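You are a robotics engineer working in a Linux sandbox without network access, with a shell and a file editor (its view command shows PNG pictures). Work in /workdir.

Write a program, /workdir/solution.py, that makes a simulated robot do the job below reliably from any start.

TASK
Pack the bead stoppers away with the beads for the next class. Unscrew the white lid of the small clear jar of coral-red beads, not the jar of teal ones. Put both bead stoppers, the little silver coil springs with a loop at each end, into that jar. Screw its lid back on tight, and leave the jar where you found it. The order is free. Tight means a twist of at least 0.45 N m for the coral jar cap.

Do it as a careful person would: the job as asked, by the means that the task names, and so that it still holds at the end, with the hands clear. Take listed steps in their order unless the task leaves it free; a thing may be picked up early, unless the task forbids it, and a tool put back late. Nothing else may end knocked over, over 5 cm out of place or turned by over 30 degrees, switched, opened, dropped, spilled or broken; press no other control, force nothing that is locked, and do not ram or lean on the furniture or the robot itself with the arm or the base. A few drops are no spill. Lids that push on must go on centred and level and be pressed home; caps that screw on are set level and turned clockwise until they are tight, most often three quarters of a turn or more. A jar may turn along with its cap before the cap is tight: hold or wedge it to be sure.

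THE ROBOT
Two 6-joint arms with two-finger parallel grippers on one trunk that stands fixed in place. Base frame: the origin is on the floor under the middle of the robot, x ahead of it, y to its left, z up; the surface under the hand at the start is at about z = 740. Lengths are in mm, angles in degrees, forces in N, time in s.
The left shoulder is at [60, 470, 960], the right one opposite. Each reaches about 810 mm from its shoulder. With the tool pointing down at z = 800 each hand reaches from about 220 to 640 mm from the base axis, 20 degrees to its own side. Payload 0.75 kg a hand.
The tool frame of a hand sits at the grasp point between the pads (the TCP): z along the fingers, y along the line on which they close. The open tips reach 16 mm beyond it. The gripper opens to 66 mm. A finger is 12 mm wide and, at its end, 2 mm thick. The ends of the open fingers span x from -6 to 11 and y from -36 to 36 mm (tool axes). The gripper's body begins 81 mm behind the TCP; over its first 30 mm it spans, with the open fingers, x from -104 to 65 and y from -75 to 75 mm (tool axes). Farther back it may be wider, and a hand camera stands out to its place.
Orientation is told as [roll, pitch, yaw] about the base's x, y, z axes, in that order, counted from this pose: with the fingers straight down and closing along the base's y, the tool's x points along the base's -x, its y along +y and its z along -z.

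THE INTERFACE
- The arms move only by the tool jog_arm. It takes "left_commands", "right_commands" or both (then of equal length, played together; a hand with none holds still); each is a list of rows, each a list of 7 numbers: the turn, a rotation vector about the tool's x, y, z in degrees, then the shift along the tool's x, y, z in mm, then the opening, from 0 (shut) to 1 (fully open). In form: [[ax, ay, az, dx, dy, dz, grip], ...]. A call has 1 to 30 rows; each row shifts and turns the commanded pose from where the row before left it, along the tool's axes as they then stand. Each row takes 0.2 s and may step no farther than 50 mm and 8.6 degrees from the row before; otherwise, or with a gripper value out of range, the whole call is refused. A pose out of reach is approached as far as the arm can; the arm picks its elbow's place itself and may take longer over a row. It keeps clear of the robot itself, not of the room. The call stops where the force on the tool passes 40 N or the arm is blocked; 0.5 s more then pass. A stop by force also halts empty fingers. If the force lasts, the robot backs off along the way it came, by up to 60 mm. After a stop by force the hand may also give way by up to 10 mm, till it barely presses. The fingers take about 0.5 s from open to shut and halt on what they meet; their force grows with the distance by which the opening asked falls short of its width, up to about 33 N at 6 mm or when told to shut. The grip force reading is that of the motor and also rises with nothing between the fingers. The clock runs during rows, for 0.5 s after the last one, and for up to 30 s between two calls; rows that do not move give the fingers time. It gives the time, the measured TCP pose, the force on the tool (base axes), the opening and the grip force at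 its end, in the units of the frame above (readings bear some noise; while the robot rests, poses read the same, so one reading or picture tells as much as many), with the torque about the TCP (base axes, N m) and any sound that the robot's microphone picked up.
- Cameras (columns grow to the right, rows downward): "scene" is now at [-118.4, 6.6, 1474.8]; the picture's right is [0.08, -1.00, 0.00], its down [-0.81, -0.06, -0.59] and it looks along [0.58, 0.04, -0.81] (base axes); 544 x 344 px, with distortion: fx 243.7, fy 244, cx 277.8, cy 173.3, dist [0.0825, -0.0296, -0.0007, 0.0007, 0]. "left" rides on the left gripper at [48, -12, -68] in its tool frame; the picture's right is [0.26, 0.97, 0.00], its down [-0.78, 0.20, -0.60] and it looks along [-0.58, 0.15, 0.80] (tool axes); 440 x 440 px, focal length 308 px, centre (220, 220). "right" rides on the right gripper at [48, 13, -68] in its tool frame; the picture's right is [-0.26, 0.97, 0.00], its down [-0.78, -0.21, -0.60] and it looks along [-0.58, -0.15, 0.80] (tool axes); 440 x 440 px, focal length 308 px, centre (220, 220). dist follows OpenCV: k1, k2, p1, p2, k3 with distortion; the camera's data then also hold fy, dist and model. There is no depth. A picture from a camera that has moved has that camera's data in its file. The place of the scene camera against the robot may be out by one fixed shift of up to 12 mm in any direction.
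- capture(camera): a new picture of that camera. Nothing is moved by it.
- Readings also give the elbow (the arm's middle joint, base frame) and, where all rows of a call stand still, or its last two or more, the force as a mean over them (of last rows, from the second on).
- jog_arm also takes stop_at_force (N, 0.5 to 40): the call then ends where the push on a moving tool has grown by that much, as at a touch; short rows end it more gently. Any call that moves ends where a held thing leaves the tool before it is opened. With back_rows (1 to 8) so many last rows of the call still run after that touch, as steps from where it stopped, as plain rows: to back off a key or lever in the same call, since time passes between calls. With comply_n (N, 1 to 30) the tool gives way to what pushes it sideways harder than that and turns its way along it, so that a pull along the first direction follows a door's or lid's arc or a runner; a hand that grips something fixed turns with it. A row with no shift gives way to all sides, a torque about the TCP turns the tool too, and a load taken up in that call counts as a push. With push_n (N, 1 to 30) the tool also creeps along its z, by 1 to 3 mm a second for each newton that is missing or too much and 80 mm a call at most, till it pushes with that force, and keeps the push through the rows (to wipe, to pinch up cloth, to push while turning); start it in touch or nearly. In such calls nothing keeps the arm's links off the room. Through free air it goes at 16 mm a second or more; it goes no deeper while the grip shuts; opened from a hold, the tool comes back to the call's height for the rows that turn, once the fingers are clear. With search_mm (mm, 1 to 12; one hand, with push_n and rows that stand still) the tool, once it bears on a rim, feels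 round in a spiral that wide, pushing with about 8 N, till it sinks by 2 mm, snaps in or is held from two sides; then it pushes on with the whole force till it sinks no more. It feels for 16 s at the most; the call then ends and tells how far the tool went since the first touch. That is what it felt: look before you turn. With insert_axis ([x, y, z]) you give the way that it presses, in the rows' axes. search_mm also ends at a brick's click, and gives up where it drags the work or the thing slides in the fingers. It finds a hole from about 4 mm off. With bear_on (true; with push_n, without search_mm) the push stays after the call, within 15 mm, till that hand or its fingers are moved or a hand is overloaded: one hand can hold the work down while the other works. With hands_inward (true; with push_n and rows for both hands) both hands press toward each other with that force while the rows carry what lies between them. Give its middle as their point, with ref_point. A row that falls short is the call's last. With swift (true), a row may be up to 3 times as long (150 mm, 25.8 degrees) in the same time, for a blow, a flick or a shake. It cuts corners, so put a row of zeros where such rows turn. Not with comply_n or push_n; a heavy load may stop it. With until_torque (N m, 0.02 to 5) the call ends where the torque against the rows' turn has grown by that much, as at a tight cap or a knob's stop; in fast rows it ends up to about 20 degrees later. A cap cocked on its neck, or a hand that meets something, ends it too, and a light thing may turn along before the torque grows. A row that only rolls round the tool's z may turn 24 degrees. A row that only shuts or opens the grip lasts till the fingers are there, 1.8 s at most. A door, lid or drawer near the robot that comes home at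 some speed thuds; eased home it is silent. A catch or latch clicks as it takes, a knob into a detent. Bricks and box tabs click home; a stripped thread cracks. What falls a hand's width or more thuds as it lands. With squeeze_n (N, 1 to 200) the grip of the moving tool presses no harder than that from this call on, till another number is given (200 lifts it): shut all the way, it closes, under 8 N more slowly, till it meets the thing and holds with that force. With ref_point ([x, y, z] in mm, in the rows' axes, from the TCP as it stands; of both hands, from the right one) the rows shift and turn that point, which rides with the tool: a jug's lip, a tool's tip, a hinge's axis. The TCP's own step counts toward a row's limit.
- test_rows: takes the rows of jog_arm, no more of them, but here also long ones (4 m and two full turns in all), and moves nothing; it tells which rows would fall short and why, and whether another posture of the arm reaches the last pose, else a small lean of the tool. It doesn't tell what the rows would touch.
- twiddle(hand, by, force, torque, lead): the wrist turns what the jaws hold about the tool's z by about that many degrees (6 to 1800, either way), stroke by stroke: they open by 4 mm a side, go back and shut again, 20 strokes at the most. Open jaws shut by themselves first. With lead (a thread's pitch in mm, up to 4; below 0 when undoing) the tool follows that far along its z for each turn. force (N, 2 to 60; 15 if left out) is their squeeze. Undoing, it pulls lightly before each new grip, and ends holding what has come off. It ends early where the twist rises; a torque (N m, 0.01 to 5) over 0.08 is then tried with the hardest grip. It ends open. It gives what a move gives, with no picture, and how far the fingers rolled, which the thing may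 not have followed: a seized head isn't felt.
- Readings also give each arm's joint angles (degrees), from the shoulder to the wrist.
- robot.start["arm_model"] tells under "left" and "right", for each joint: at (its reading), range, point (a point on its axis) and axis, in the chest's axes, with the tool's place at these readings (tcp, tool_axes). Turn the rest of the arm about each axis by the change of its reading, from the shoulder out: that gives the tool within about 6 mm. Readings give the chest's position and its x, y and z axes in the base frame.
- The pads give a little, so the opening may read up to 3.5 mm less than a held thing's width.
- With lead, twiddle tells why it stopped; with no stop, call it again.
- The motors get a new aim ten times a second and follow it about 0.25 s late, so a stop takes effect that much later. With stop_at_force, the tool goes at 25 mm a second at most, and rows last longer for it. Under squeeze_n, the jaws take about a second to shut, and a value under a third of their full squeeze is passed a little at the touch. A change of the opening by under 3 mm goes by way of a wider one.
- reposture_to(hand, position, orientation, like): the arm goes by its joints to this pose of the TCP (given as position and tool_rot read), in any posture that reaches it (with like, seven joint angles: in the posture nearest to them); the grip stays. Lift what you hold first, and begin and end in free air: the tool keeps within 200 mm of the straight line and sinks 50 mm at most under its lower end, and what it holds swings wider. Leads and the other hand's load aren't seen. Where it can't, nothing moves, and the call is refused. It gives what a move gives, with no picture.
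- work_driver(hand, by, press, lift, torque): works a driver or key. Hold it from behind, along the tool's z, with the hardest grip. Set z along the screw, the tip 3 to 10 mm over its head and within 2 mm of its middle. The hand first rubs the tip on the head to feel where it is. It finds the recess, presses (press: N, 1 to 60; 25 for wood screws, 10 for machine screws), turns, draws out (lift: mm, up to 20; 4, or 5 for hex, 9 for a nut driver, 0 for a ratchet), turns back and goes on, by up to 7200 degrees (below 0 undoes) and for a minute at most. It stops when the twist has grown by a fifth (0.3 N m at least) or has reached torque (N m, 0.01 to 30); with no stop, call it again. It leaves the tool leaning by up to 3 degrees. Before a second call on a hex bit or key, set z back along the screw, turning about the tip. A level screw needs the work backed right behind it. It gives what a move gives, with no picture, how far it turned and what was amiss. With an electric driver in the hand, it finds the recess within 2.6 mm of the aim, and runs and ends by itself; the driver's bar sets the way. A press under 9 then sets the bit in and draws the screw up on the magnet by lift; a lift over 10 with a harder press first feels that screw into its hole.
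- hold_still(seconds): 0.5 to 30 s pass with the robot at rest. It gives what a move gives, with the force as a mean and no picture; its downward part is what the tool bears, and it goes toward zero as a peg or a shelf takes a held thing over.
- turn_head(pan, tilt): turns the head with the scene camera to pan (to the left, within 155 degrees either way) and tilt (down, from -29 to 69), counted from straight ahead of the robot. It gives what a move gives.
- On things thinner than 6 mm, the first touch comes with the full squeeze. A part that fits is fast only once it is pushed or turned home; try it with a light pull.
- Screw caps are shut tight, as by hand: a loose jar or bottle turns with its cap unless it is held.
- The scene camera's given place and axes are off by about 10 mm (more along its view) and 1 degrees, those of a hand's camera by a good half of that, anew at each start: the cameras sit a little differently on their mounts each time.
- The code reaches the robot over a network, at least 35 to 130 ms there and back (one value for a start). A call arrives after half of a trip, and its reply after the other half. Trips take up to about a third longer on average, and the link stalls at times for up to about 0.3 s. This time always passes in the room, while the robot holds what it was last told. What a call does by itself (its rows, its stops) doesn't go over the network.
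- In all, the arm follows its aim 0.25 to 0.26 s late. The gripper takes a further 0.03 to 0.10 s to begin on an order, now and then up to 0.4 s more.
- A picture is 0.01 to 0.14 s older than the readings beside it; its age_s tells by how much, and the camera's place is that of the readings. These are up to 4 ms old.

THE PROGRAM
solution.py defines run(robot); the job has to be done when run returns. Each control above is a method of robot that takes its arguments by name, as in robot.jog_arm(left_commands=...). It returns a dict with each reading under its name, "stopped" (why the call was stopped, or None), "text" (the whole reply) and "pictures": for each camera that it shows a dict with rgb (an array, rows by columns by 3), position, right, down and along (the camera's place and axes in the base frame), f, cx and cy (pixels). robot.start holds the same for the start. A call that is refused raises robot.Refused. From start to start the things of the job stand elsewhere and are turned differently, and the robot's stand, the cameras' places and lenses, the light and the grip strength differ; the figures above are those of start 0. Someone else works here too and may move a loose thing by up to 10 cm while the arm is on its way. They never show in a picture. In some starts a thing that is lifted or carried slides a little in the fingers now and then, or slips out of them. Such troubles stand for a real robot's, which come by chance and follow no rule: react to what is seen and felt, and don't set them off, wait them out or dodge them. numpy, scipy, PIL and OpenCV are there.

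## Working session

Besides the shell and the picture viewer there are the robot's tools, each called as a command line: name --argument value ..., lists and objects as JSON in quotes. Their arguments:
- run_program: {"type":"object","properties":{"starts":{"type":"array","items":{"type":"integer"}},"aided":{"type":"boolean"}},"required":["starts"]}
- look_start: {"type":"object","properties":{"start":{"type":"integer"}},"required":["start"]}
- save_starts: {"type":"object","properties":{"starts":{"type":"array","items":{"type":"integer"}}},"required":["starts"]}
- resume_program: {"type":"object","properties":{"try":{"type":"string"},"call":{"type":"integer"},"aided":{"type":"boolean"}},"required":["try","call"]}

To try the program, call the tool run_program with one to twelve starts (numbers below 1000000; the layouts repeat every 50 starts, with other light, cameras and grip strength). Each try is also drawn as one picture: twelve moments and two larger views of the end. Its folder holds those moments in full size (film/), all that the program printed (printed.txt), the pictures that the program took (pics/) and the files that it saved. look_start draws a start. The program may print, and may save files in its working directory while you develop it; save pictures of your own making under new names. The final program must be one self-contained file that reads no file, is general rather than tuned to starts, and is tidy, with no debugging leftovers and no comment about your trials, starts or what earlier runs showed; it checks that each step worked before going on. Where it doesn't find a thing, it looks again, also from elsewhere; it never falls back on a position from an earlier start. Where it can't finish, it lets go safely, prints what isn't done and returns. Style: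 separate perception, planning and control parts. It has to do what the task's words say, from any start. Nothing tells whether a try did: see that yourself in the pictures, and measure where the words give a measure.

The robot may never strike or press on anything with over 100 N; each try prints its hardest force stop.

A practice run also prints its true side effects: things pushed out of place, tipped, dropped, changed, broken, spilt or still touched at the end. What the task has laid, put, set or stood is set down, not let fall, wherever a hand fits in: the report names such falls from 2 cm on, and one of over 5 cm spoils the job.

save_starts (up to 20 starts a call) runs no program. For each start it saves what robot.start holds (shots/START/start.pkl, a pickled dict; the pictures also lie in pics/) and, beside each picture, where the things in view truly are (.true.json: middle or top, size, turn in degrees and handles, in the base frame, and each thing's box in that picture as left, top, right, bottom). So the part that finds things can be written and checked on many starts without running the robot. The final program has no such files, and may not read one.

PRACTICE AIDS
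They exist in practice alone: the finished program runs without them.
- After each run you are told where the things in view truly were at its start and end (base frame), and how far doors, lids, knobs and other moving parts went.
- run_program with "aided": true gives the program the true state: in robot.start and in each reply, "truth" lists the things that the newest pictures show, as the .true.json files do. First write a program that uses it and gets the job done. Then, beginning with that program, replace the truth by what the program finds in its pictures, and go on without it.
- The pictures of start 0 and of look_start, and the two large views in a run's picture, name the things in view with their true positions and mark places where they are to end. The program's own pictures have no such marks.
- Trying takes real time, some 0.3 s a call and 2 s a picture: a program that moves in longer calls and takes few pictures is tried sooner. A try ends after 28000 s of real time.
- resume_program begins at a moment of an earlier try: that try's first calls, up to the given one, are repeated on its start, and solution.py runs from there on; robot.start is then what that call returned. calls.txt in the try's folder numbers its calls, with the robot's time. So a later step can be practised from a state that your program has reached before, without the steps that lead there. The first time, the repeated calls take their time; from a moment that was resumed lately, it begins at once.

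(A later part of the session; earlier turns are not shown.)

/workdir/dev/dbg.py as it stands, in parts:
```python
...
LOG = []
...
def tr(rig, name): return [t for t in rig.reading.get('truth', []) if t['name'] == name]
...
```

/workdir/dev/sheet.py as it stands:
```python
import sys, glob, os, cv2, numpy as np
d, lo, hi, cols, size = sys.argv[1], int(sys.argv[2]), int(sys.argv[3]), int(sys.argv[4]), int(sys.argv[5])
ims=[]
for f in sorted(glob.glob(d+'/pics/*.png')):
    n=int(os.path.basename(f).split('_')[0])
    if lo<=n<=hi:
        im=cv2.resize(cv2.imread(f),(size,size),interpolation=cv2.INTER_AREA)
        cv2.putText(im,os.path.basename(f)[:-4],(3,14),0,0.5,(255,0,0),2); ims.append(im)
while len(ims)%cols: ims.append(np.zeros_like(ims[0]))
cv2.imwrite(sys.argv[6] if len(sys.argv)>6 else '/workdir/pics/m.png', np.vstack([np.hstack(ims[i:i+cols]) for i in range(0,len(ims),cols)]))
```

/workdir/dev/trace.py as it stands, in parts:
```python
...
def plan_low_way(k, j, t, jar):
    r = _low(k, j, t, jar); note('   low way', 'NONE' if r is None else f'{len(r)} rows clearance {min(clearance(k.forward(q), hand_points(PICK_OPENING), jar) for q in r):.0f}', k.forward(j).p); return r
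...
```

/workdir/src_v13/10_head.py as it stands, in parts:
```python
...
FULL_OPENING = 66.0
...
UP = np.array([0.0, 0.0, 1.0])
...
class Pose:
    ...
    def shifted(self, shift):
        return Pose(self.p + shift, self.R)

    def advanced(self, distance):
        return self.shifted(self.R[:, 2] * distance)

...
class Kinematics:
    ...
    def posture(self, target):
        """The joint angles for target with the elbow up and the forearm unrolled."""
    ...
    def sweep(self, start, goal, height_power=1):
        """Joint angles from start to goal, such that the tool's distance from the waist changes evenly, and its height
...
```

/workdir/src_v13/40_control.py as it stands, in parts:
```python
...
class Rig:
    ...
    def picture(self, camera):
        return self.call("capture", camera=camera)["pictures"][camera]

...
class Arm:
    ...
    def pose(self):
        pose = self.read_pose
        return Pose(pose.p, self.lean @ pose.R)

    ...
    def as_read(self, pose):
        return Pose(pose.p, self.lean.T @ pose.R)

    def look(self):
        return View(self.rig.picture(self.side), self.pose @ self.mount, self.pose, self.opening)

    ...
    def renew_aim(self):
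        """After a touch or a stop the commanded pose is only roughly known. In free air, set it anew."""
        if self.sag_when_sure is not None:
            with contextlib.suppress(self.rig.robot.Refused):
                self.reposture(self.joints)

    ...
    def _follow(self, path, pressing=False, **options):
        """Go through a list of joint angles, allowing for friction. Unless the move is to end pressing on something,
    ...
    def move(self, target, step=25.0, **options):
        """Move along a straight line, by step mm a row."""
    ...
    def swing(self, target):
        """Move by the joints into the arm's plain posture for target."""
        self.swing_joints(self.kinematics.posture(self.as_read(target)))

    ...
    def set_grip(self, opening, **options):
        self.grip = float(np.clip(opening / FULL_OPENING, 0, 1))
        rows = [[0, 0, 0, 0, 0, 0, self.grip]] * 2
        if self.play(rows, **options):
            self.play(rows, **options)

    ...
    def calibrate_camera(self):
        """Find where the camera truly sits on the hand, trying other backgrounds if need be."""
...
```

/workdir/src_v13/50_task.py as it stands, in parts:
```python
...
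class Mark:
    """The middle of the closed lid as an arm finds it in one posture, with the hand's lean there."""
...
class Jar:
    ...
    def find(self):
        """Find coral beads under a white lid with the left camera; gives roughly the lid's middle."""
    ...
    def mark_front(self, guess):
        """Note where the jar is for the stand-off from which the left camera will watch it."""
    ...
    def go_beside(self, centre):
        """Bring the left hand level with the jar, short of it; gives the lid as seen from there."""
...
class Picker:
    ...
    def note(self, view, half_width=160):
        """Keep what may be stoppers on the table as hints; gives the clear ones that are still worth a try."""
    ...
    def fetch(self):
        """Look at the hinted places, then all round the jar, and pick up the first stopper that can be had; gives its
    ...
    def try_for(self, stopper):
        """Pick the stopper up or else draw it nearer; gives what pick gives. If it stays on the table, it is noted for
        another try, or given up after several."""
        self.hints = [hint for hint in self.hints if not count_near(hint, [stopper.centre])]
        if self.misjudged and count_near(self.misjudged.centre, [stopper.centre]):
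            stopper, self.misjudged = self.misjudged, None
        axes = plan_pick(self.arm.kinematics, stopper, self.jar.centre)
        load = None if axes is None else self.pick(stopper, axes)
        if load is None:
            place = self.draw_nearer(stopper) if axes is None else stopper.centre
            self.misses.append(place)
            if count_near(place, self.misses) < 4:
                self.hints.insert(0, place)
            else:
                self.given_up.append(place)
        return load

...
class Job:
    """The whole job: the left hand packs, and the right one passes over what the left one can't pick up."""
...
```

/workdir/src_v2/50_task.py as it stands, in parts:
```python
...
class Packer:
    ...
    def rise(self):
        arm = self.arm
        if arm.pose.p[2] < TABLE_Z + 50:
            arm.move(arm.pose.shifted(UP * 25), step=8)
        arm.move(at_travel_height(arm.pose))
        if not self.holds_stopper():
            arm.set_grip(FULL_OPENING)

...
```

View /workdir/pics/m.png

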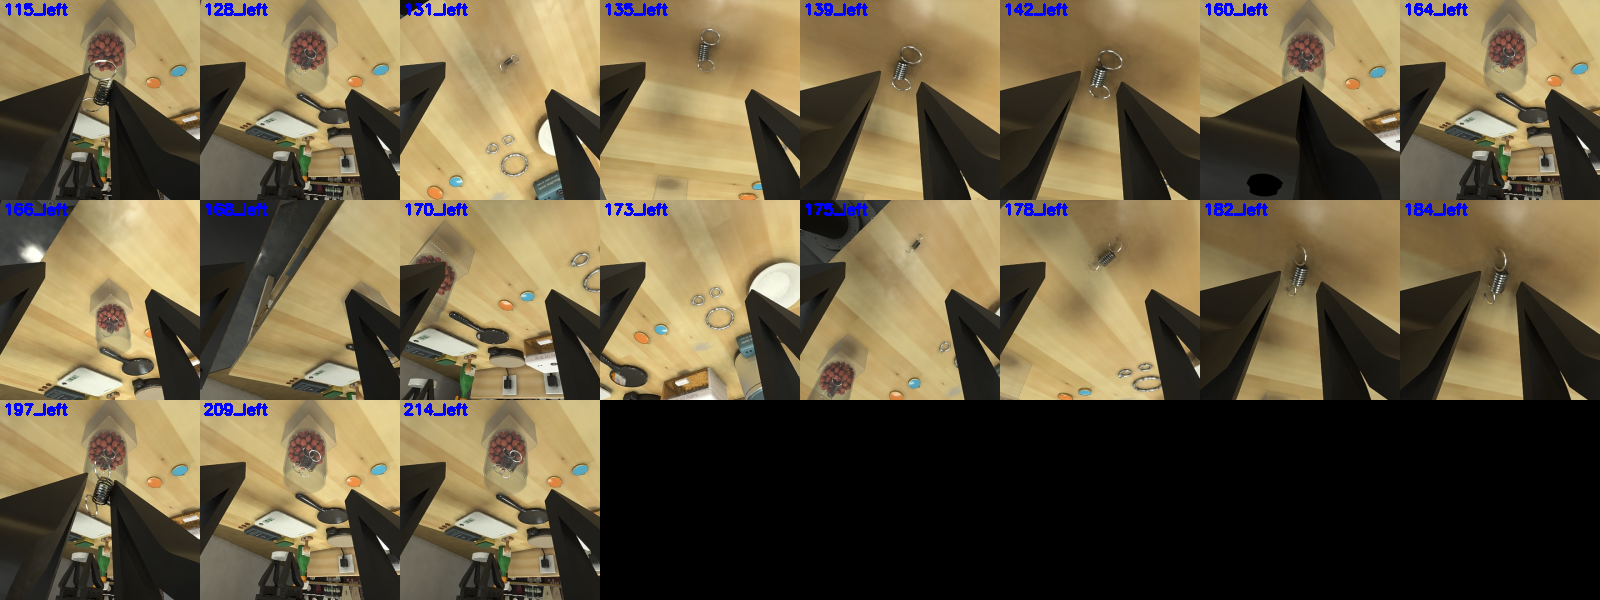

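```bash
cd /workdir && python3 dev/sheet.py runs/059_start205 70 205 8 200 pics/m2.png; cd dev && python3 t_204.py; cat t_trk2.py; cat t_trk.py; cat t_drop.py; cat dbg.py trace.py
```

```text
150_left tool [316.3 -33.7 916. ] rot [  2.4  -9.7 -61.7] [(array([ 396., -123.,  745.]), 210, 0.091)] False
153_left tool [ 363.8 -108.4  803.7] rot [  2.8 -40.3 -32.3] [(array([ 409., -124.,  745.]), 210, 0.091), (array([ 397., -123.,  745.]), 330, 0.074)] None
159_left tool [301.4 -27.1 919.1] rot [  2.5  -9.5 -62.7] [(array([ 400., -122.,  745.]), 255, 0.095)] False
163_left tool [ 364.7 -108.3  804.1] rot [  3.3 -40.3 -32.9] [(array([ 408., -124.,  745.]), 210, 0.09), (array([ 397., -121.,  745.]), 15, 0.068)] None
168_left tool [302.1 -28.2 918.8] rot [  2.5  -9.7 -62.7] [(array([ 399., -123.,  745.]), 45, 0.067)] False
186_left tool [ 293.3 -127.   903.6] rot [  2.3 -24.3 -67.9] [(array([ 405., -125.,  745.]), 45, 0.073)] False
262_right tool [ 390.  -189.6  924.8] rot [ 0.5 21.1 38.3] [(array([ 388., -128.,  745.]), 30, 0.088)] False
267_right tool [ 359.4 -116.6  805.7] rot [ -0.9 -38.8 -13.2] [(array([ 415., -138.,  745.]), 60, 0.093), (array([ 400., -134.,  745.]), 270, 0.074)] None
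275_right tool [ 383.4 -116.6  926.7] rot [ 0.9 16.7 46.1] [(array([ 389., -127.,  745.]), 60, 0.101), (array([ 480., -125.,  745.]), 30, 0.055)] False
278_right tool [ 360.6 -116.2  805. ] rot [ -0.7 -38.6 -13.6] [(array([ 413., -138.,  745.]), 60, 0.1), (array([ 401., -135.,  745.]), 15, 0.073)] None
297_right tool [ 382.1 -116.5  928.5] rot [ 0.8 16.8 46.2] [(array([ 389., -127.,  745.]), 60, 0.095), (array([ 479., -126.,  745.]), 30, 0.047)] False
300_right tool [ 360.  -117.9  804.3] rot [ -0.9 -38.6 -13.6] [(array([ 415., -137.,  745.]), 60, 0.095), (array([ 400., -134.,  745.]), 15, 0.07)] None
from lib import *
from multiprocessing import Pool
cv2.setNumThreads(1)
src=open('/workdir/src/25_stoppers.py').read()
old="best = max(fit(rough.heading, 1.0, False), *(fit(heading, 1.0, True) for heading in range(0, 180, 15)))"
assert old in src
new="""best = max(fit(rough.heading, 1.0, False), *(fit(heading, 1.1, False) for heading in range(0, 360, 15)),
               *(fit(heading, 1.0, True) for heading in range(0, 180, 15)))"""
ns=dict(globals()); exec(src.replace(old,new),ns)
C=pickle.load(open('trk.pkl','rb'))
def mk(l): return View(dict(rgb=l['rgb'],f=l['f'],cx=220,cy=220),Pose(*l['cam']),Pose(*l['tool']),l['opening'])
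def one(i):
    c=C[i]; g=Stopper(*c['g'],1); t=time.process_time(); r=ns['track_stopper'](mk(c['l']),g,c['spread']); t=time.process_time()-t
    return (i,t,None) if r is None else (i,t,wrapped(r.heading-c['yaw'],180),r.score,r.centre)
if __name__=='__main__':
    run='/workdir/runs/056_start197/pics/'
    def P(n):
        j=json.load(open(f'{run}{n}_left.json')); j['rgb']=cv2.imread(f'{run}{n}_left.png')[...,::-1].copy(); return j
    S=pickle.load(open('/workdir/shots/0/start.pkl','rb'))
    stated=Pose(S['left_position'],attitude(*S['left_tool_rot'])).inverse()@stated_camera(S['pictures']['left'])
    mount=calibrate_mount(P('000'),stated,66.0)
    for n in '090 093 099 110 117 130 134 140'.split():
        j=P(n); tool=stated_camera(j)@stated.inverse(); v=View(j,tool@mount,tool,66.0)
        for z in (744.7,752):
            g=Stopper(v.at_height(v.project(np.array([465,-73,744.7])),z),210,1)
            print(n,z,[r and (r.centre,int(r.heading),round(float(r.score),2)) for r in (f(v,g,12) for f in (track_stopper,ns['track_stopper']))])
    bad=[i for i,c in enumerate(C) if abs(wrapped(c['h']-c['yaw'],180))>12 or c['s']<0.19]
    with Pool(2) as Pl: R=Pl.map(one,bad)
    for r in R:
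        c=C[r[0]]; print(c['name'],c['v'],c['k'],'old',round(wrapped(c['h']-c['yaw'],180)),c['s'],c['c'],'new',r[2:] and r[2] is not None and (round(r[2]),round(float(r[3]),2),r[4]),round(r[1],1))
from lib import *
import re,os
from multiprocessing import Pool
def cases(d):
    if not (os.path.exists(d+'/views.pkl') and os.path.exists(d+'/trace.txt')): return []
    try: V=load(os.path.basename(d))
    except Exception: return []
    out=[]; prev=None; k=0; noted=[]
    for line in open(d+'/trace.txt'):
        if re.match(r'\d+ note',line): noted=[(np.array(c.split(),float),float(h)) for c,h in re.findall(r'st\[([^\]]*)\] h(-?[\d.]+)',line)]
        if re.match(r'\d+ pinch',line): prev=None; k=0
        m=re.match(r'\s+track st\[([^\]]*)\] h(-?[\d.]+) s([\d.]+) .* v(\d+)',line)
        if m:
            c,h,v=np.array(m[1].split(),float),float(m[2]),V[int(m[4])]
            g=prev or (noted[0] if noted else None)
            T=true(v,'spring bead stopper')
            if g and T and k<3:
                t=min(T,key=lambda t:np.linalg.norm(np.array(t['centre'])-c))
                if np.linalg.norm(np.array(t['centre'])-c)<25:
                    l=dict(v.l); l['rgb']=np.asarray(l['rgb'],np.uint8); l['truth']=None
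                    out.append(dict(l=l,g=g,spread=(35,10,6)[k],yaw=t['yaw'],tilt=t.get('tilt'),tz=t['centre'][2],c=c,h=h,s=float(m[3]),name=os.path.basename(d),v=int(m[4]),k=k))
            prev=(c,h); k+=1
    return out
if __name__=='__main__':
    with Pool(2) as P: C=sum(P.map(cases,sorted(glob.glob('/workdir/runs/0[3-5]*_start*'))),[])
    pickle.dump(C,open('trk.pkl','wb'))
    e=np.array([wrapped(c['h']-c['yaw'],180) for c in C]); print(len(C),np.percentile(np.abs(e),[50,90,95,99,100]))
    for c,x in zip(C,e):
        if abs(x)>12: print(c['name'],c['v'],c['k'],'err',round(x),'h',c['h'],'yaw',c['yaw'],'s',c['s'],'z',c['c'][2],'tz',c['tz'],c['tilt'])
import pickle,glob,os,numpy as np,sys
np.set_printoptions(suppress=True,precision=0,linewidth=200)
n=0;ops=[]
for d in sorted(glob.glob('/workdir/runs/0*_start*')):
    run=os.path.basename(d)
    if run<sys.argv[1] or not os.path.exists(d+'/calls.pkl'): continue
    C=pickle.load(open(d+'/calls.pkl','rb')); V=pickle.load(open(d+'/views.pkl','rb'))
    for side in ('left','right'):
      held=None
      for k,c in enumerate(C):
        r=c['reply']; rows=c['args'].get(side+'_commands'); op=r[side+'_opening']; p=np.array(r[side+'_position'])
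        if rows is None: continue
        if rows[-1][6]==0 and held is None and 4.5<op<20 and p[2]<770: held=(r['time'],op,p,k); seq=[op]; path=0; last=p
        elif held:
            path+=np.linalg.norm(p-last); last=p
            if abs(op-seq[-1])>1: seq.append(op)
            if rows[-1][6]>0: ops.append((held[1],0,seq[-2] if len(seq)>1 else seq[0])); held=None
            elif op<3:
                after=[v for v in V if v['time']>r['time']][:3]
                st=[np.array(t['centre']) for v in after[:1] for t in v['truth'] or [] if 'stopper' in t['name']]
                print(run,side[0],f"t{r['time']:.0f} +{r['time']-held[0]:.1f}s call+{k-held[3]} rows{len(rows)} {str(r['stopped'])[:18]} seq{seq} path{path:.0f} at{p} picked{held[2]} then{st}")
                ops.append((held[1],1,seq[-2])); held=None
ops=np.array(ops)
for lo,hi in ((4,9.5),(9.5,13),(13,20)):
    m=(ops[:,0]>lo)&(ops[:,0]<=hi); print(lo,hi,m.sum(),ops[m,1].sum())


import pickle as _pk, re as _re
np.set_printoptions(suppress=True, linewidth=220, precision=1)
LOG = []
def say(*a): print(*a)
def tr(rig, name): return [t for t in rig.reading.get('truth', []) if t['name'] == name]
def trs(rig):
    return ' '.join(f"{n[-7:]}{t['centre']}y{t['yaw']:.0f}t{t['tilt']}".replace('.0', '') for n in ('coral bead jar', 'coral jar cap', 'spring bead stopper') for t in tr(rig, n))
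_look = Arm.look
def _logged_look(self):
    v = _look(self)
    LOG.append(dict(side=self.side, rgb=v.rgb.astype(np.uint8), cam=(v.camera.p, v.camera.R), tool=(v.tool.p, v.tool.R), opening=v.opening,
                    f=v.focal[0], truth=self.rig.reading.get('truth'), time=self.rig.reading['time'], lean=self.lean))
    return v
Arm.look = _logged_look
def dump(): _pk.dump(LOG, open('views.pkl', 'wb'))
CALLS=[]
_call=Rig.call
def _logged_call(self,control,**a):
    r=_call(self,control,**a)
    if control!='capture': CALLS.append(dict(control=control,args=a,reply={k:v for k,v in r.items() if k not in('pictures','truth')}))
    return r
Rig.call=_logged_call
def dump(): _pk.dump(LOG, open('views.pkl', 'wb')); _pk.dump(CALLS, open('calls.pkl', 'wb'))


import functools as _ft, traceback as _tb
_RIG = []
_ri = Rig.__init__
def _rinit(self, robot): _ri(self, robot); _RIG.append(self)
Rig.__init__ = _rinit
def _short(r):
    if isinstance(r, Lid): return f"lid{r.centre} ax{r.axis[:2]*57.3} s{r.support:.2f}"
    if isinstance(r, Stopper): return f"st{r.centre} h{r.heading} s{r.score:.2f}"
    if isinstance(r, View): return ''
    if isinstance(r, (tuple, list)): return ' '.join(_short(x) for x in r)
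    if isinstance(r, np.ndarray): return str(r) if r.size <= 3 else f"mid{r[:24].mean(0)}"
    return f"{r:.2f}" if isinstance(r, (float, np.floating)) else str(r)
_F = open('trace.txt', 'w')
def note(*a): print(*a, file=_F, flush=True)
def _wrap(name, fn):
    @_ft.wraps(fn)
    def w(*a, **k):
        rig = _RIG[0]
        try: r = fn(*a, **k)
        except Failure as e:
            if not getattr(e, 'told', 0): e.told = 1; note(f"{rig.reading['time']:.0f}", name, 'RAISED', e, f"v{len(LOG)-1}", trs(rig))
            raise
        note(f"{rig.reading['time']:.0f}", name, '' if r is None else _short(r), f"op {rig.reading['left_opening']}/{rig.reading['right_opening']} v{len(LOG)-1}", f"drift{a[0].drift}" if name == 'inspect' else '',
             trs(rig) if name in ('inspect', 'lid_over_seat', 'hold_closed', 'pick', 'lid_in_hand') else '')
        return r
    return w
for _c in (Jar, Picker, Job):
    for _n, _f in list(vars(_c).items()):
        if callable(_f) and _n not in ('__init__', 'holds_stopper', 'guesses', 'search', 'look_at', 'undone', 'unclasp', 'let_go', 'let_go_of_lid', 'home_in'): setattr(_c, _n, _wrap(_n, _f))
see_lid = _wrap('see_lid', see_lid); changed_area = _wrap('metal', changed_area)
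_settle = Arm.settle
def _s(self, target, within=1.2, *a, **k):
    t, n = self.rig.reading['time'], len(CALLS); r = _settle(self, target, within, *a, **k)
    note(f"   {self.side[0]} settle<{within} n{len(CALLS)-n} miss{self.pose.p-target.p} q{self.joints[1:3]}", '' if r else 'FAILED'); return r
Arm.settle = _s
_play = Arm.play
_OP = {}
def _p(self, rows, **o):
    r = _play(self, rows, **o); R = self.rig.reading
    if r: note(f"   !! {self.side} {R['time']} {r[:90]} F{self.read('ft_force')} T{self.read('ft_torque')} q{self.joints}")
    if len(rows) == 1 and rows[0][2] and abs(rows[0][2]) < 1.01: note('   twist', self.read('ft_torque')[2], round(self.joints[5], 1))
    for s in ('left', 'right'):
        g = self.grip if s == self.side else _OP.get(s, (1, 0))[0]
        if s in _OP and _OP[s][0] == g == 0 and abs(_OP[s][1] - R[s + '_opening']) > 0.6: note(f"   ## {s} opening {_OP[s][1]} -> {R[s + '_opening']} at {R['time']} pos {R[s + '_position']}")
        _OP[s] = (g, R[s + '_opening'])
    snd = [l for l in R['text'].split('\n') if _re.search('sound|thud|click|crack|heard|microphone', l)]
    if snd: note('   ## sound', R['time'], snd)
    return r
Arm.play = _p
_rp = Arm.reposture
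def _r(self, joints):
    t = self.rig.reading['time']; q = self.joints; _rp(self, joints); note(f"   {'!!' if np.abs(self.joints - q).max() > 1.2 else ''} reposture {self.side} {t} -> {self.rig.reading['time']} moved {self.joints - q}")
Arm.reposture = _r
_low = plan_low_way
def plan_low_way(k, j, t, jar):
    r = _low(k, j, t, jar); note('   low way', 'NONE' if r is None else f'{len(r)} rows clearance {min(clearance(k.forward(q), hand_points(PICK_OPENING), jar) for q in r):.0f}', k.forward(j).p); return r
_track = track_stopper
def track_stopper(view, guess, spread):
    r = _track(view, guess, spread); note('   track', _short(r), r and view.tool.inward(r.centre), f"v{len(LOG)-1}"); return r
_run = run
def run(robot):
    try: _run(robot)
    finally: dump()
```

View /workdir/pics/m2.png

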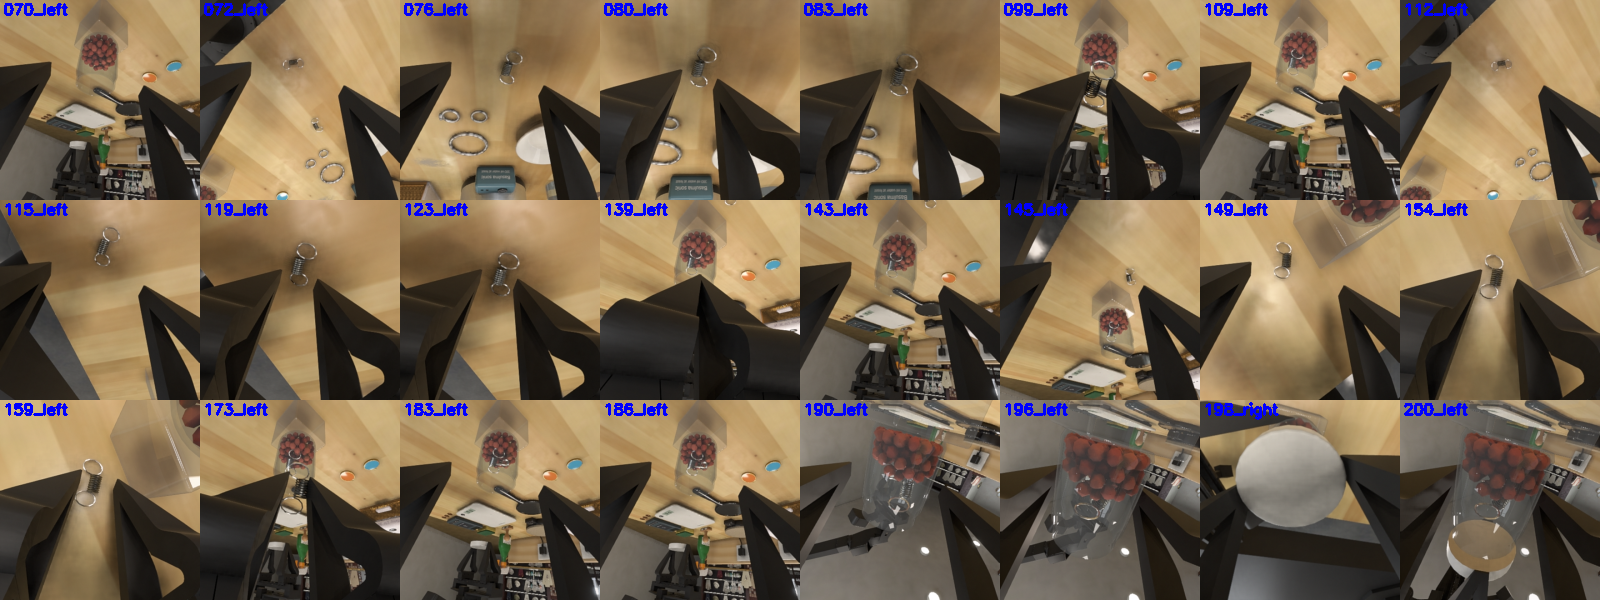

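View /workdir/pics/m.png

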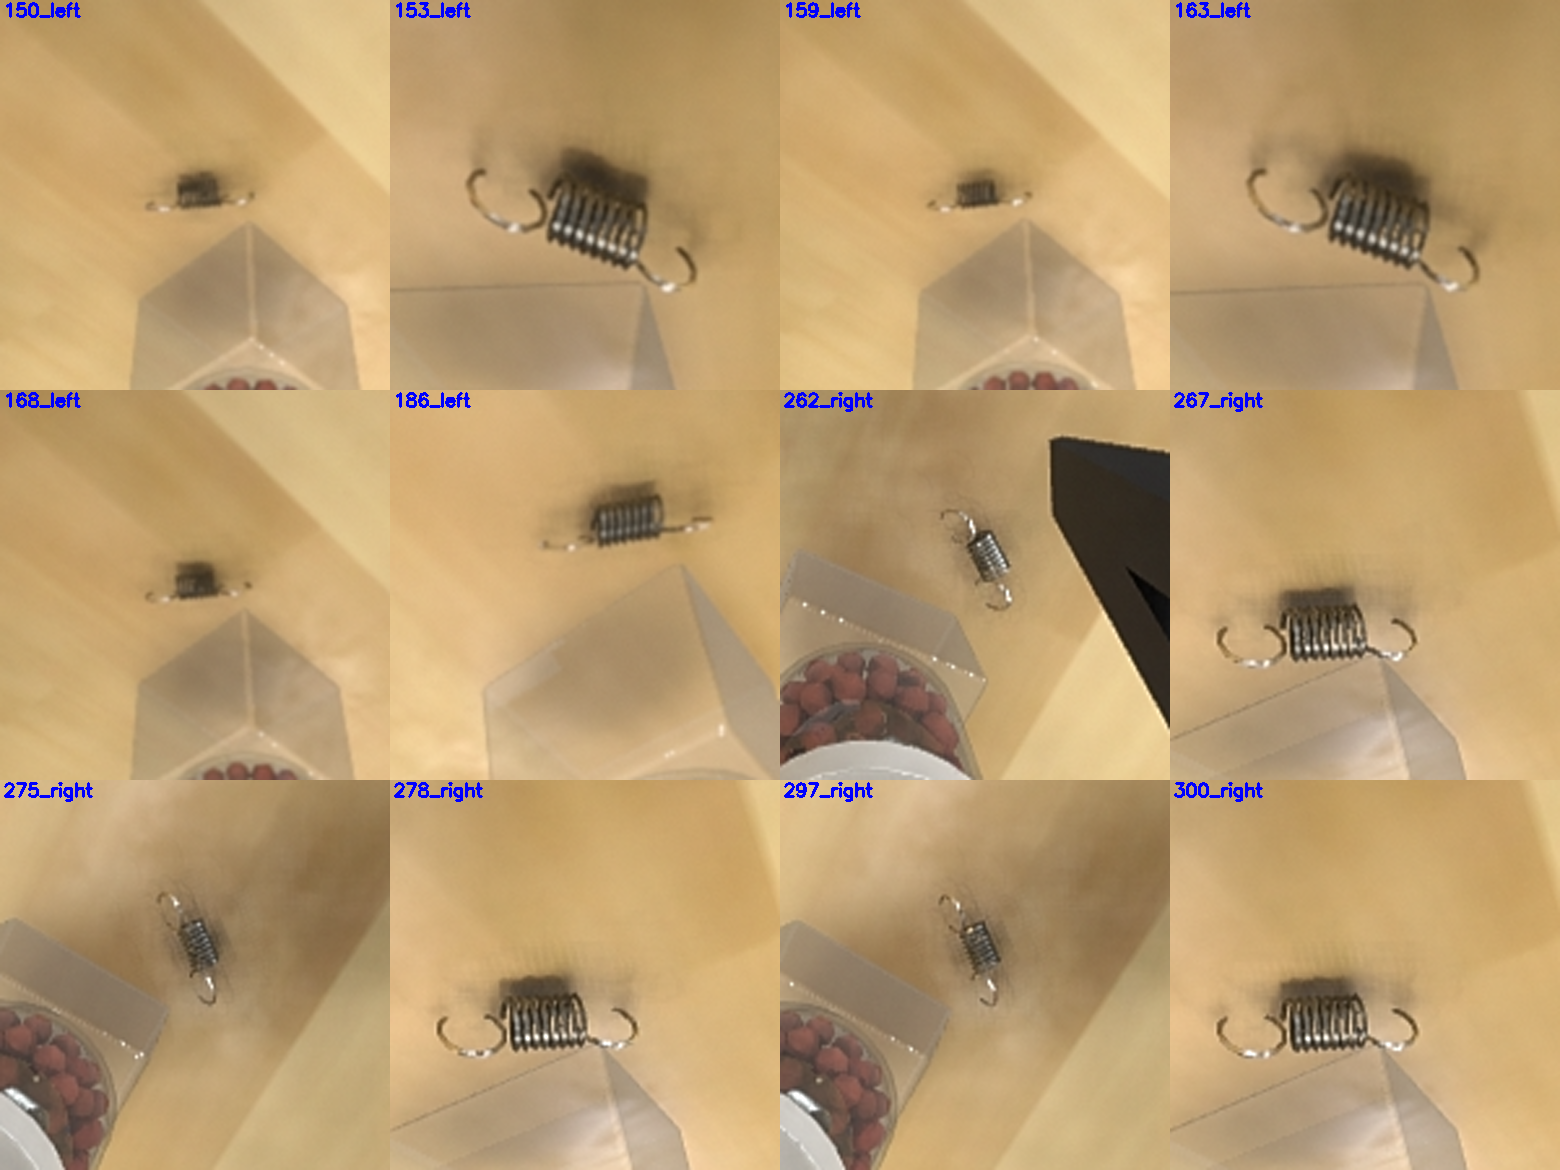

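```bash
cd /workdir && sed -n 318,412p src/50_task.py; cat build.sh; cat dev/t_retry.py; cat dev/t_relay.py
```

```text
    # --- Opening -----------------------------------------------------------------------------------------------------

    def open(self):
        attempt(self.take_hold, undo=self.let_go)
        self.unscrew()
        attempt(self.carry_lid_aside, undo=self.regain_lid)
        self.unclasp()

    def take_hold(self):
        """Get the jar into the left hand and its lid into the right one; shift it first if it is too far for that."""
        left, right = self.left, self.right
        from_afar = self.find()
        from_side = self.go_beside(from_afar).centre
        shift = plan_jar_shift(left.kinematics, from_side, left.lean)
        left.move(left.pose.advanced(-40).shifted(UP * 25))
        if shift.any():
            found = self.grip_lid(Lid(from_afar), 0).centre
            self.home = found if self.home is None else self.home
            self.shift(shift)
            self.let_go_of_lid(60)
            right.stand_aside(from_afar)
        self.mark_front(from_afar + shift)
        self.mark_mouth(from_side + shift)
        self.hold_closed(from_side + shift)
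        self.top = Mark(right, self.grip_lid(Lid(from_afar + shift), ROLL_RANGE).centre)
        self.home = self.top.centre if self.home is None else self.home

    def unscrew(self):
        """Turn the wrist back to its end and lift the lid. If that wasn't enough, go on with a light twist only."""
        right = self.right
        self.lid_state = "loose"
        for most_torque in (3.0, 0.4, 0.4):
            right.roll(-ROLL_RANGE - right.joints[5], THREAD_PITCH, until_torque=most_torque)
            turned = right.pose
            right.move(turned.advanced(-11), step=3)
            goal, lid = self.lid_over_seat(13)
            if lid.centre[2] > goal.centre[2] - 6:
                self.lid_state = "off"
                return
            right.move(turned, step=3, pressing=True)
            self.regrip_lid(ROLL_RANGE)
        raise Failure("the lid doesn't come off")

    def carry_lid_aside(self):
        self.right.move(self.right.pose.shifted(UP * 20), step=10)
        self.right.stand_aside(self.centre)
        self.check_lid_held()

    # --- Closing -----------------------------------------------------------------------------------------------------

    def close(self):
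        attempt(self.hold_open, undo=self.unclasp)
        for _ in range(3):
            attempt(self.seat_lid, undo=self.regain_lid)
            if self.screw_on():
                self.put_home()
                return
            self.unscrew()
            self.note_seat(self.left.pose.outward(self.seat.centre))
        raise Failure("the lid doesn't go on straight")

    def seat_lid(self):
        """Bring the lid over the jar, line it up by the left camera and set it on the neck."""
        right = self.right
        centre = self.top.recall(self.drift)
        if np.linalg.norm(right.pose.p - centre) > 60:
            over = Pose(centre + UP * 35, facing(right.kinematics, centre, 90))
            right.swing_joints(np.r_[right.kinematics.posture(right.as_read(over))[:5], -ROLL_RANGE])
        in_hand = self.lid_in_hand()
        right.settle(plan_lid_grip(right.pose, Lid(centre + UP * 15), in_hand), 2, step=8)
        for search_width in (3.0, 4.5, 6.0, 8.0):
            if self.lower_lid(self.line_up_lid(in_hand), search_width):
                break
            right.move(right.pose.shifted(UP * 8), step=3)
            self.note_seat(self.left.pose.outward(self.seat.centre))
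        else:
            raise Failure("the lid doesn't sit on the neck")
        self.lid_state = "loose"
        in_hand = self.lid_in_hand()
        if np.linalg.norm(in_hand.centre[:2]) > 2.5 or angle_between(in_hand.axis, LID_IN_HAND.axis) > 4:
            right.roll(20, THREAD_PITCH)
            self.regrip_lid(-ROLL_RANGE)

    def line_up_lid(self, in_hand):
        """Bring the lid level and 11 mm over its closed place; gives the shift that is still missing."""
        right = self.right
        for tries_left in reversed(range(5)):
            self.check_lid_held()
            goal, lid = self.lid_over_seat(11)
            miss = goal.centre - lid.centre
            if not tries_left or np.linalg.norm(miss[:2]) < 0.9 and angle_between(lid.axis, goal.axis) < 1.5:
                return miss
            target = Lid(right.pose.outward(in_hand.centre) + miss, goal.axis)
            right.settle(plan_lid_grip(right.pose, target, Lid(in_hand.centre, right.pose.R.T @ lid.axis)), 0.9, step=5)
#!/bin/sh
cd /workdir; cat src/10_head.py src/20_perception.py src/25_stoppers.py src/30_planning.py src/40_control.py "$@" > solution.py; python3 -m py_compile solution.py && wc -l solution.py


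_s2 = Arm.settle; _N = [0]
def _s3(self, target, within=1.2, step=25.0, tries=6):
    r = _s2(self, target, within, step, tries)
    if self.side == 'left' and self.holding and (within, step, tries) == (2.0, 8, 4):
        _N[0] += 1
        if _N[0] in (1, 3, 4): note('   ## forced miss'); return False
    return r
Arm.settle = _s3


SPOTS = [(-82, -65), (10, -120), (85, -45), (-40, -170), (5, 96), (165, 219), (-90, 10), (75, 40)]
def _setup(job):
    left, right, jar = job.left, job.right, job.jar; rig = jar.rig
    for arm in (left, right):
        arm.renew_aim(); arm.calibrate_camera()
    job.packer.note(left.look(), half_width=220)
    lid = Lid(jar.find()); jar.top = Mark(left, lid.centre)
    rng = np.random.default_rng(int(lid.centre[0] * 1000))
    off = np.array(CHOSEN[rng.integers(len(CHOSEN))])
    spot = Stopper(lid.centre * [1, 1, 0] + [*off, 744.7], rng.uniform(0, 180), 1)
    use = job.packer if off[1] > 30 else job.helper
    if use is job.helper:
        job.helper.hints = sorted(job.packer.hints, key=lambda p: p[1]); left.swing_joints(left.rest_joints)
    arm = use.arm
    if use.fetch() is None: note('## set-up failed'); return
    for _ in range(30):
        axes = plan_pick(arm.kinematics, spot, lid.centre)
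        if axes is not None: break
        spot.heading = rng.uniform(0, 180); spot.centre += 4 * unit((arm.kinematics.shoulder - spot.centre) * [1, 1, 0]) * (_ > 10)
    pose = pick_pose(spot, axes)
    arm.swing(at_travel_height(pose)); arm.settle(pose.shifted(UP * 28), 4)
    arm.move(pose.shifted(UP * 16), step=4, pressing=True); arm.touch_down(rows=9)
    arm.set_grip(arm.opening + 16); arm.rise(); arm.set_grip(FULL_OPENING); arm.look()
    note('## set up', off, spot.centre, trs(rig))
    for arm in (arm, right if arm is left else left): arm.swing_joints(arm.rest_joints)
    for p in (job.packer, job.helper): p.hints, p.examined, p.given_up = [], [], []
    jar.top = None; left.lean = np.eye(3)
CHOSEN = SPOTS[:4] + SPOTS[6:7]
_do = Job.do
def _do2(self): _setup(self); _do(self)
Job.do = _do2
```

```bash
cd /workdir && sed -n 1,110p src/20_perception.py; cd dev && python3 t_drop.py 030 | cut -c1-230
```

```text
# ---------------------------------------------------------------------------------------------------------------------
# Perception
# ---------------------------------------------------------------------------------------------------------------------

UNSEEN = 0.25                           # what a hidden piece of an outline counts, against one that is confirmed
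SIGHT = unit(np.array([0.0, -0.25, 1.0]))       # a hand camera's line of sight that passes well clear of the fingers


def stated_camera(picture):
    return Pose(picture["position"], turn(turn_vector(np.array([picture[k] for k in ("right", "down", "along")]).T)))


class View:
    """A picture with its camera's pose and, for a hand camera, the tool's pose and opening."""

    def __init__(self, picture, camera, tool=None, opening=None):
        self.rgb = np.asarray(picture["rgb"], np.float32)
        self.camera, self.tool, self.opening = camera, tool, opening
        self.focal = np.array([picture["f"], picture.get("fy", picture["f"])])
        self.centre = np.array([picture["cx"], picture["cy"]]) - 0.5
        self.distortion = picture.get("dist")
        self.size = np.array(self.rgb.shape[1::-1])

    def project(self, points):
        local = self.camera.inward(points)
        return self.centre + self.focal * local[..., :2] / np.maximum(local[..., 2:], 1.0)

    def ray(self, pixel):
        plane = (np.asarray(pixel, float) - self.centre) / self.focal
        if self.distortion is not None:
            plane = cv2.undistortPoints(plane.reshape(1, 1, 2), np.eye(3), np.asarray(self.distortion)).ravel()
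        return self.camera.R @ np.r_[plane, 1.0]

    def at_height(self, pixel, z):
        ray = self.ray(pixel)
        return self.camera.p + ray * (z - self.camera.p[2]) / min(ray[2], -1e-6)

    def sighted(self, z):
        """The point at height z that the camera is aimed at."""
        return self.at_height(self.project(self.camera.outward(100 * SIGHT)), z)

    def depth(self, point):
        return self.camera.inward(point)[2]

    def covered_by(self, points):
        """True at the pixels that the convex body of these points covers."""
        hull = cv2.convexHull(np.clip(self.project(points), -9000, 9000).round().astype(np.int32))
        return cv2.fillConvexPoly(np.zeros(self.rgb.shape[:2], np.uint8), hull, 1) > 0

    def clear_mask(self, margin=4):
        """True at the pixels that are off the picture's border and not covered by the own fingers."""
        hidden = np.ones(self.rgb.shape[:2], np.uint8)
        hidden[1:-1, 1:-1] = 0
        if self.tool is not None:
            for side in (-1, 1):
                hidden |= self.covered_by(self.tool.outward(finger_corners(self.opening, side)))
        return cv2.dilate(hidden, np.ones((2 * margin + 1,) * 2, np.uint8)) == 0

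    def vivid(self):
        """The picture with its colours stressed, for outlines that show in hue alone."""
        return self.rgb + 2 * blurred(self.rgb - self.rgb.mean(2, keepdims=True), 0.8)


def sample(image, pixels):
    """The image's values at (column, row) places, interpolated."""
    if image.ndim == 3:
        return np.stack([sample(image[..., c], pixels) for c in range(image.shape[2])], -1)
    return map_coordinates(image, [pixels[..., 1], pixels[..., 0]], order=1, mode="constant")


def blurred(image, sigma):
    return cv2.GaussianBlur(image.astype(np.float32), (0, 0), sigma)


def locate_edges(image, pixels, normals, reach):
    """The strongest edge within reach along each normal, and its step across two pixels."""
    offsets = np.arange(-reach - 1, reach + 1.01, 0.25)
    profile = sample(image, pixels[:, None] + offsets[None, :, None] * normals[:, None])
    step = profile[:, 8:] - profile[:, :-8]
    step = np.linalg.norm(step, axis=2) if image.ndim == 3 else step
    offsets = offsets[4:-4]
    peak = (step * (1 - 0.3 * (offsets / reach) ** 2)).argmax(1)
    strength = step[np.arange(len(peak)), peak]
    weight = np.clip(step - 0.7 * strength[:, None], 0, None) * (np.abs(offsets - offsets[peak, None]) < 2)
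    return pixels + normals * ((weight @ offsets) / (weight.sum(1) + 1e-9))[:, None], strength


# --- The hand cameras' mounts ----------------------------------------------------------------------------------------

def finger_section(opening, side, back):
    """Corners of a finger's cross-section, that far back from its tip: near outer, near inner, far inner, far outer."""
    near, far = TIP_NEAR_X + NEAR_SLOPE * back, TIP_FAR_X - FAR_SLOPE * back
    inner, outer = opening / 2 + INNER_SLOPE * back, opening / 2 + TIP_THICKNESS + OUTER_SLOPE * back
    z = TIP_Z - back
    return np.array([[near, side * outer, z], [near, side * inner, z], [far, side * inner, z], [far, side * outer, z]])


def finger_corners(opening, side):
    return np.vstack([finger_section(opening, side, back) for back in (0, 62)])


def finger_outline(opening, count):
    """Points along the three outline edges of each fingertip, and the side of the finger of each edge."""
    along = np.linspace(0.12, 0.88, count)[:, None]
    edges, sides = [], []
    for side in (-1, 1):
        tip, middle, base = (finger_section(opening, side, back) for back in (0, 22, 35))
031_start85 l t207 +2.1s call+1 rows7 stopped in row 7 ( seq[14.2, 0.0] path18 at[460. -18. 780.] picked[460. -19. 762.] then[]
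033_start115 l t199 +3.9s call+2 rows9 stopped in row 7 ( seq[14.2, 0.0] path145 at[355. 225. 902.] picked[352. 224. 757.] then[array([280., 244., 744.])]
048_start90 l t201 +8.5s call+4 rows16 stopped in row 13  seq[14.3, 0.0] path288 at[331. -51. 939.] picked[397.  56. 753.] then[array([ 349., -156.,  835.])]
048_start93 l t139 +7.7s call+4 rows17 stopped in row 10  seq[14.3, 0.0] path293 at[362. -32. 919.] picked[398.  96. 756.] then[array([ 367., -142.,  745.])]
050_start159 l t191 +7.5s call+4 rows20 stopped in row 14  seq[14.2, 0.0] path215 at[372.  -2. 847.] picked[374. 159. 758.] then[array([ 396., -155.,  836.])]
053_start185 l t190 +3.2s call+2 rows7 stopped in row 7 ( seq[16.5, 0.0] path16 at[459. -19. 776.] picked[460. -20. 760.] then[array([ 409., -201.,  840.]), array([446., -13., 745.])]
053_start185 l t236 +4.3s call+3 rows5 stopped in row 3 ( seq[16.2, 14.0, 0.4] path36 at[450.  -8. 796.] picked[450.  -7. 760.] then[array([ 409., -201.,  840.]), array([443.,   1., 745.])]
4 9.5 29 0.0
9.5 13 3 0.0
13 20 168 7.0
```

```bash
cd /workdir && cat > dev/probe_drops.py <<'EOF'


def _truths(rig):
    rig.picture('scene')
    return [t for t in tr(rig, 'spring bead stopper')]
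def _drop_on_way(arm, jar, rng):
    arm.renew_aim()
    target = jar.front_pose
    path = plan_low_way(arm.kinematics, arm.joints, arm.as_read(target), jar.centre)
    if path is None:
        arm.rise(); path = arm.kinematics.sweep(arm.joints, arm.kinematics.posture(arm.as_read(target)))
    k = int(len(path) * rng.uniform(0.1, 1.0))
    play = arm.play
    def opened(rows, **o):
        rows = [list(r) for r in rows]
        for r in rows[k:]: r[6] = 0.45
        return play(rows, **o)
    arm.play = opened
    try: arm._follow(path)
    finally: del arm.play
    arm.set_grip(FULL_OPENING); arm.rise()
    return k, len(path)
def _do(job):
    left, right, jar = job.left, job.right, job.jar; rig = jar.rig
    for arm in (left, right):
        arm.renew_aim(); arm.calibrate_camera()
    job.packer.note(left.look(), half_width=220)
    c = jar.find(); jar.go_beside(c); left.move(left.pose.advanced(-40).shifted(UP * 25)); jar.mark_front(c); jar.top = Mark(left, c)
    rng = np.random.default_rng(int(c[0] * 1000))
    load = job.packer.fetch()
    for n in range(DROPS):
        if load is None: note('## DROP nothing held'); break
        before = [np.array(t['centre']) for t in _truths(rig) if t['centre'][2] < 760]
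        k = _drop_on_way(left, jar, rng)
        left.swing(jar.front_pose); v = left.look(); seen = list(tr(rig, 'spring bead stopper')) + _truths(rig)
        new = [t for t in seen if all(np.linalg.norm(np.array(t['centre']) - b) > 3 for b in before)]
        for p in (job.packer, job.helper): p.hints, p.examined, p.given_up, p.misjudged = [], [], [], None
        if new: job.packer.hints = [np.array(new[0]['centre']) * [1, 1, 0] + [*rng.normal(0, 15, 2), 744.7]]
        v0 = len(LOG)
        note('## DROP', n, k, new and (new[0]['centre'], new[0]['yaw'], new[0]['tilt'], 'rel', np.array(new[0]['centre']) - c))
        load = job.packer.fetch()
        got = load is not None and [t for t in _truths(rig) if t['centre'][2] < 760]
        same = load is not None and bool(new) and not any(np.linalg.norm(np.array(t['centre']) - new[0]['centre']) < 40 for t in got)
        note('## OUTCOME', n, 'same' if same else 'other' if load is not None else 'none', 'views', v0, len(LOG), 'given up', job.packer.given_up)
        print('drop', n, new and (np.array(new[0]['centre']) - c).round()[:2], new and new[0]['tilt'], 'same' if same else 'other' if load is not None else 'none', len(LOG) - v0)
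DROPS = 6
Job.do = _do
EOF
./build.sh src/50_task.py dev/dbg.py dev/trace.py dev/probe_drops.py
```

```text
1971 solution.py
```

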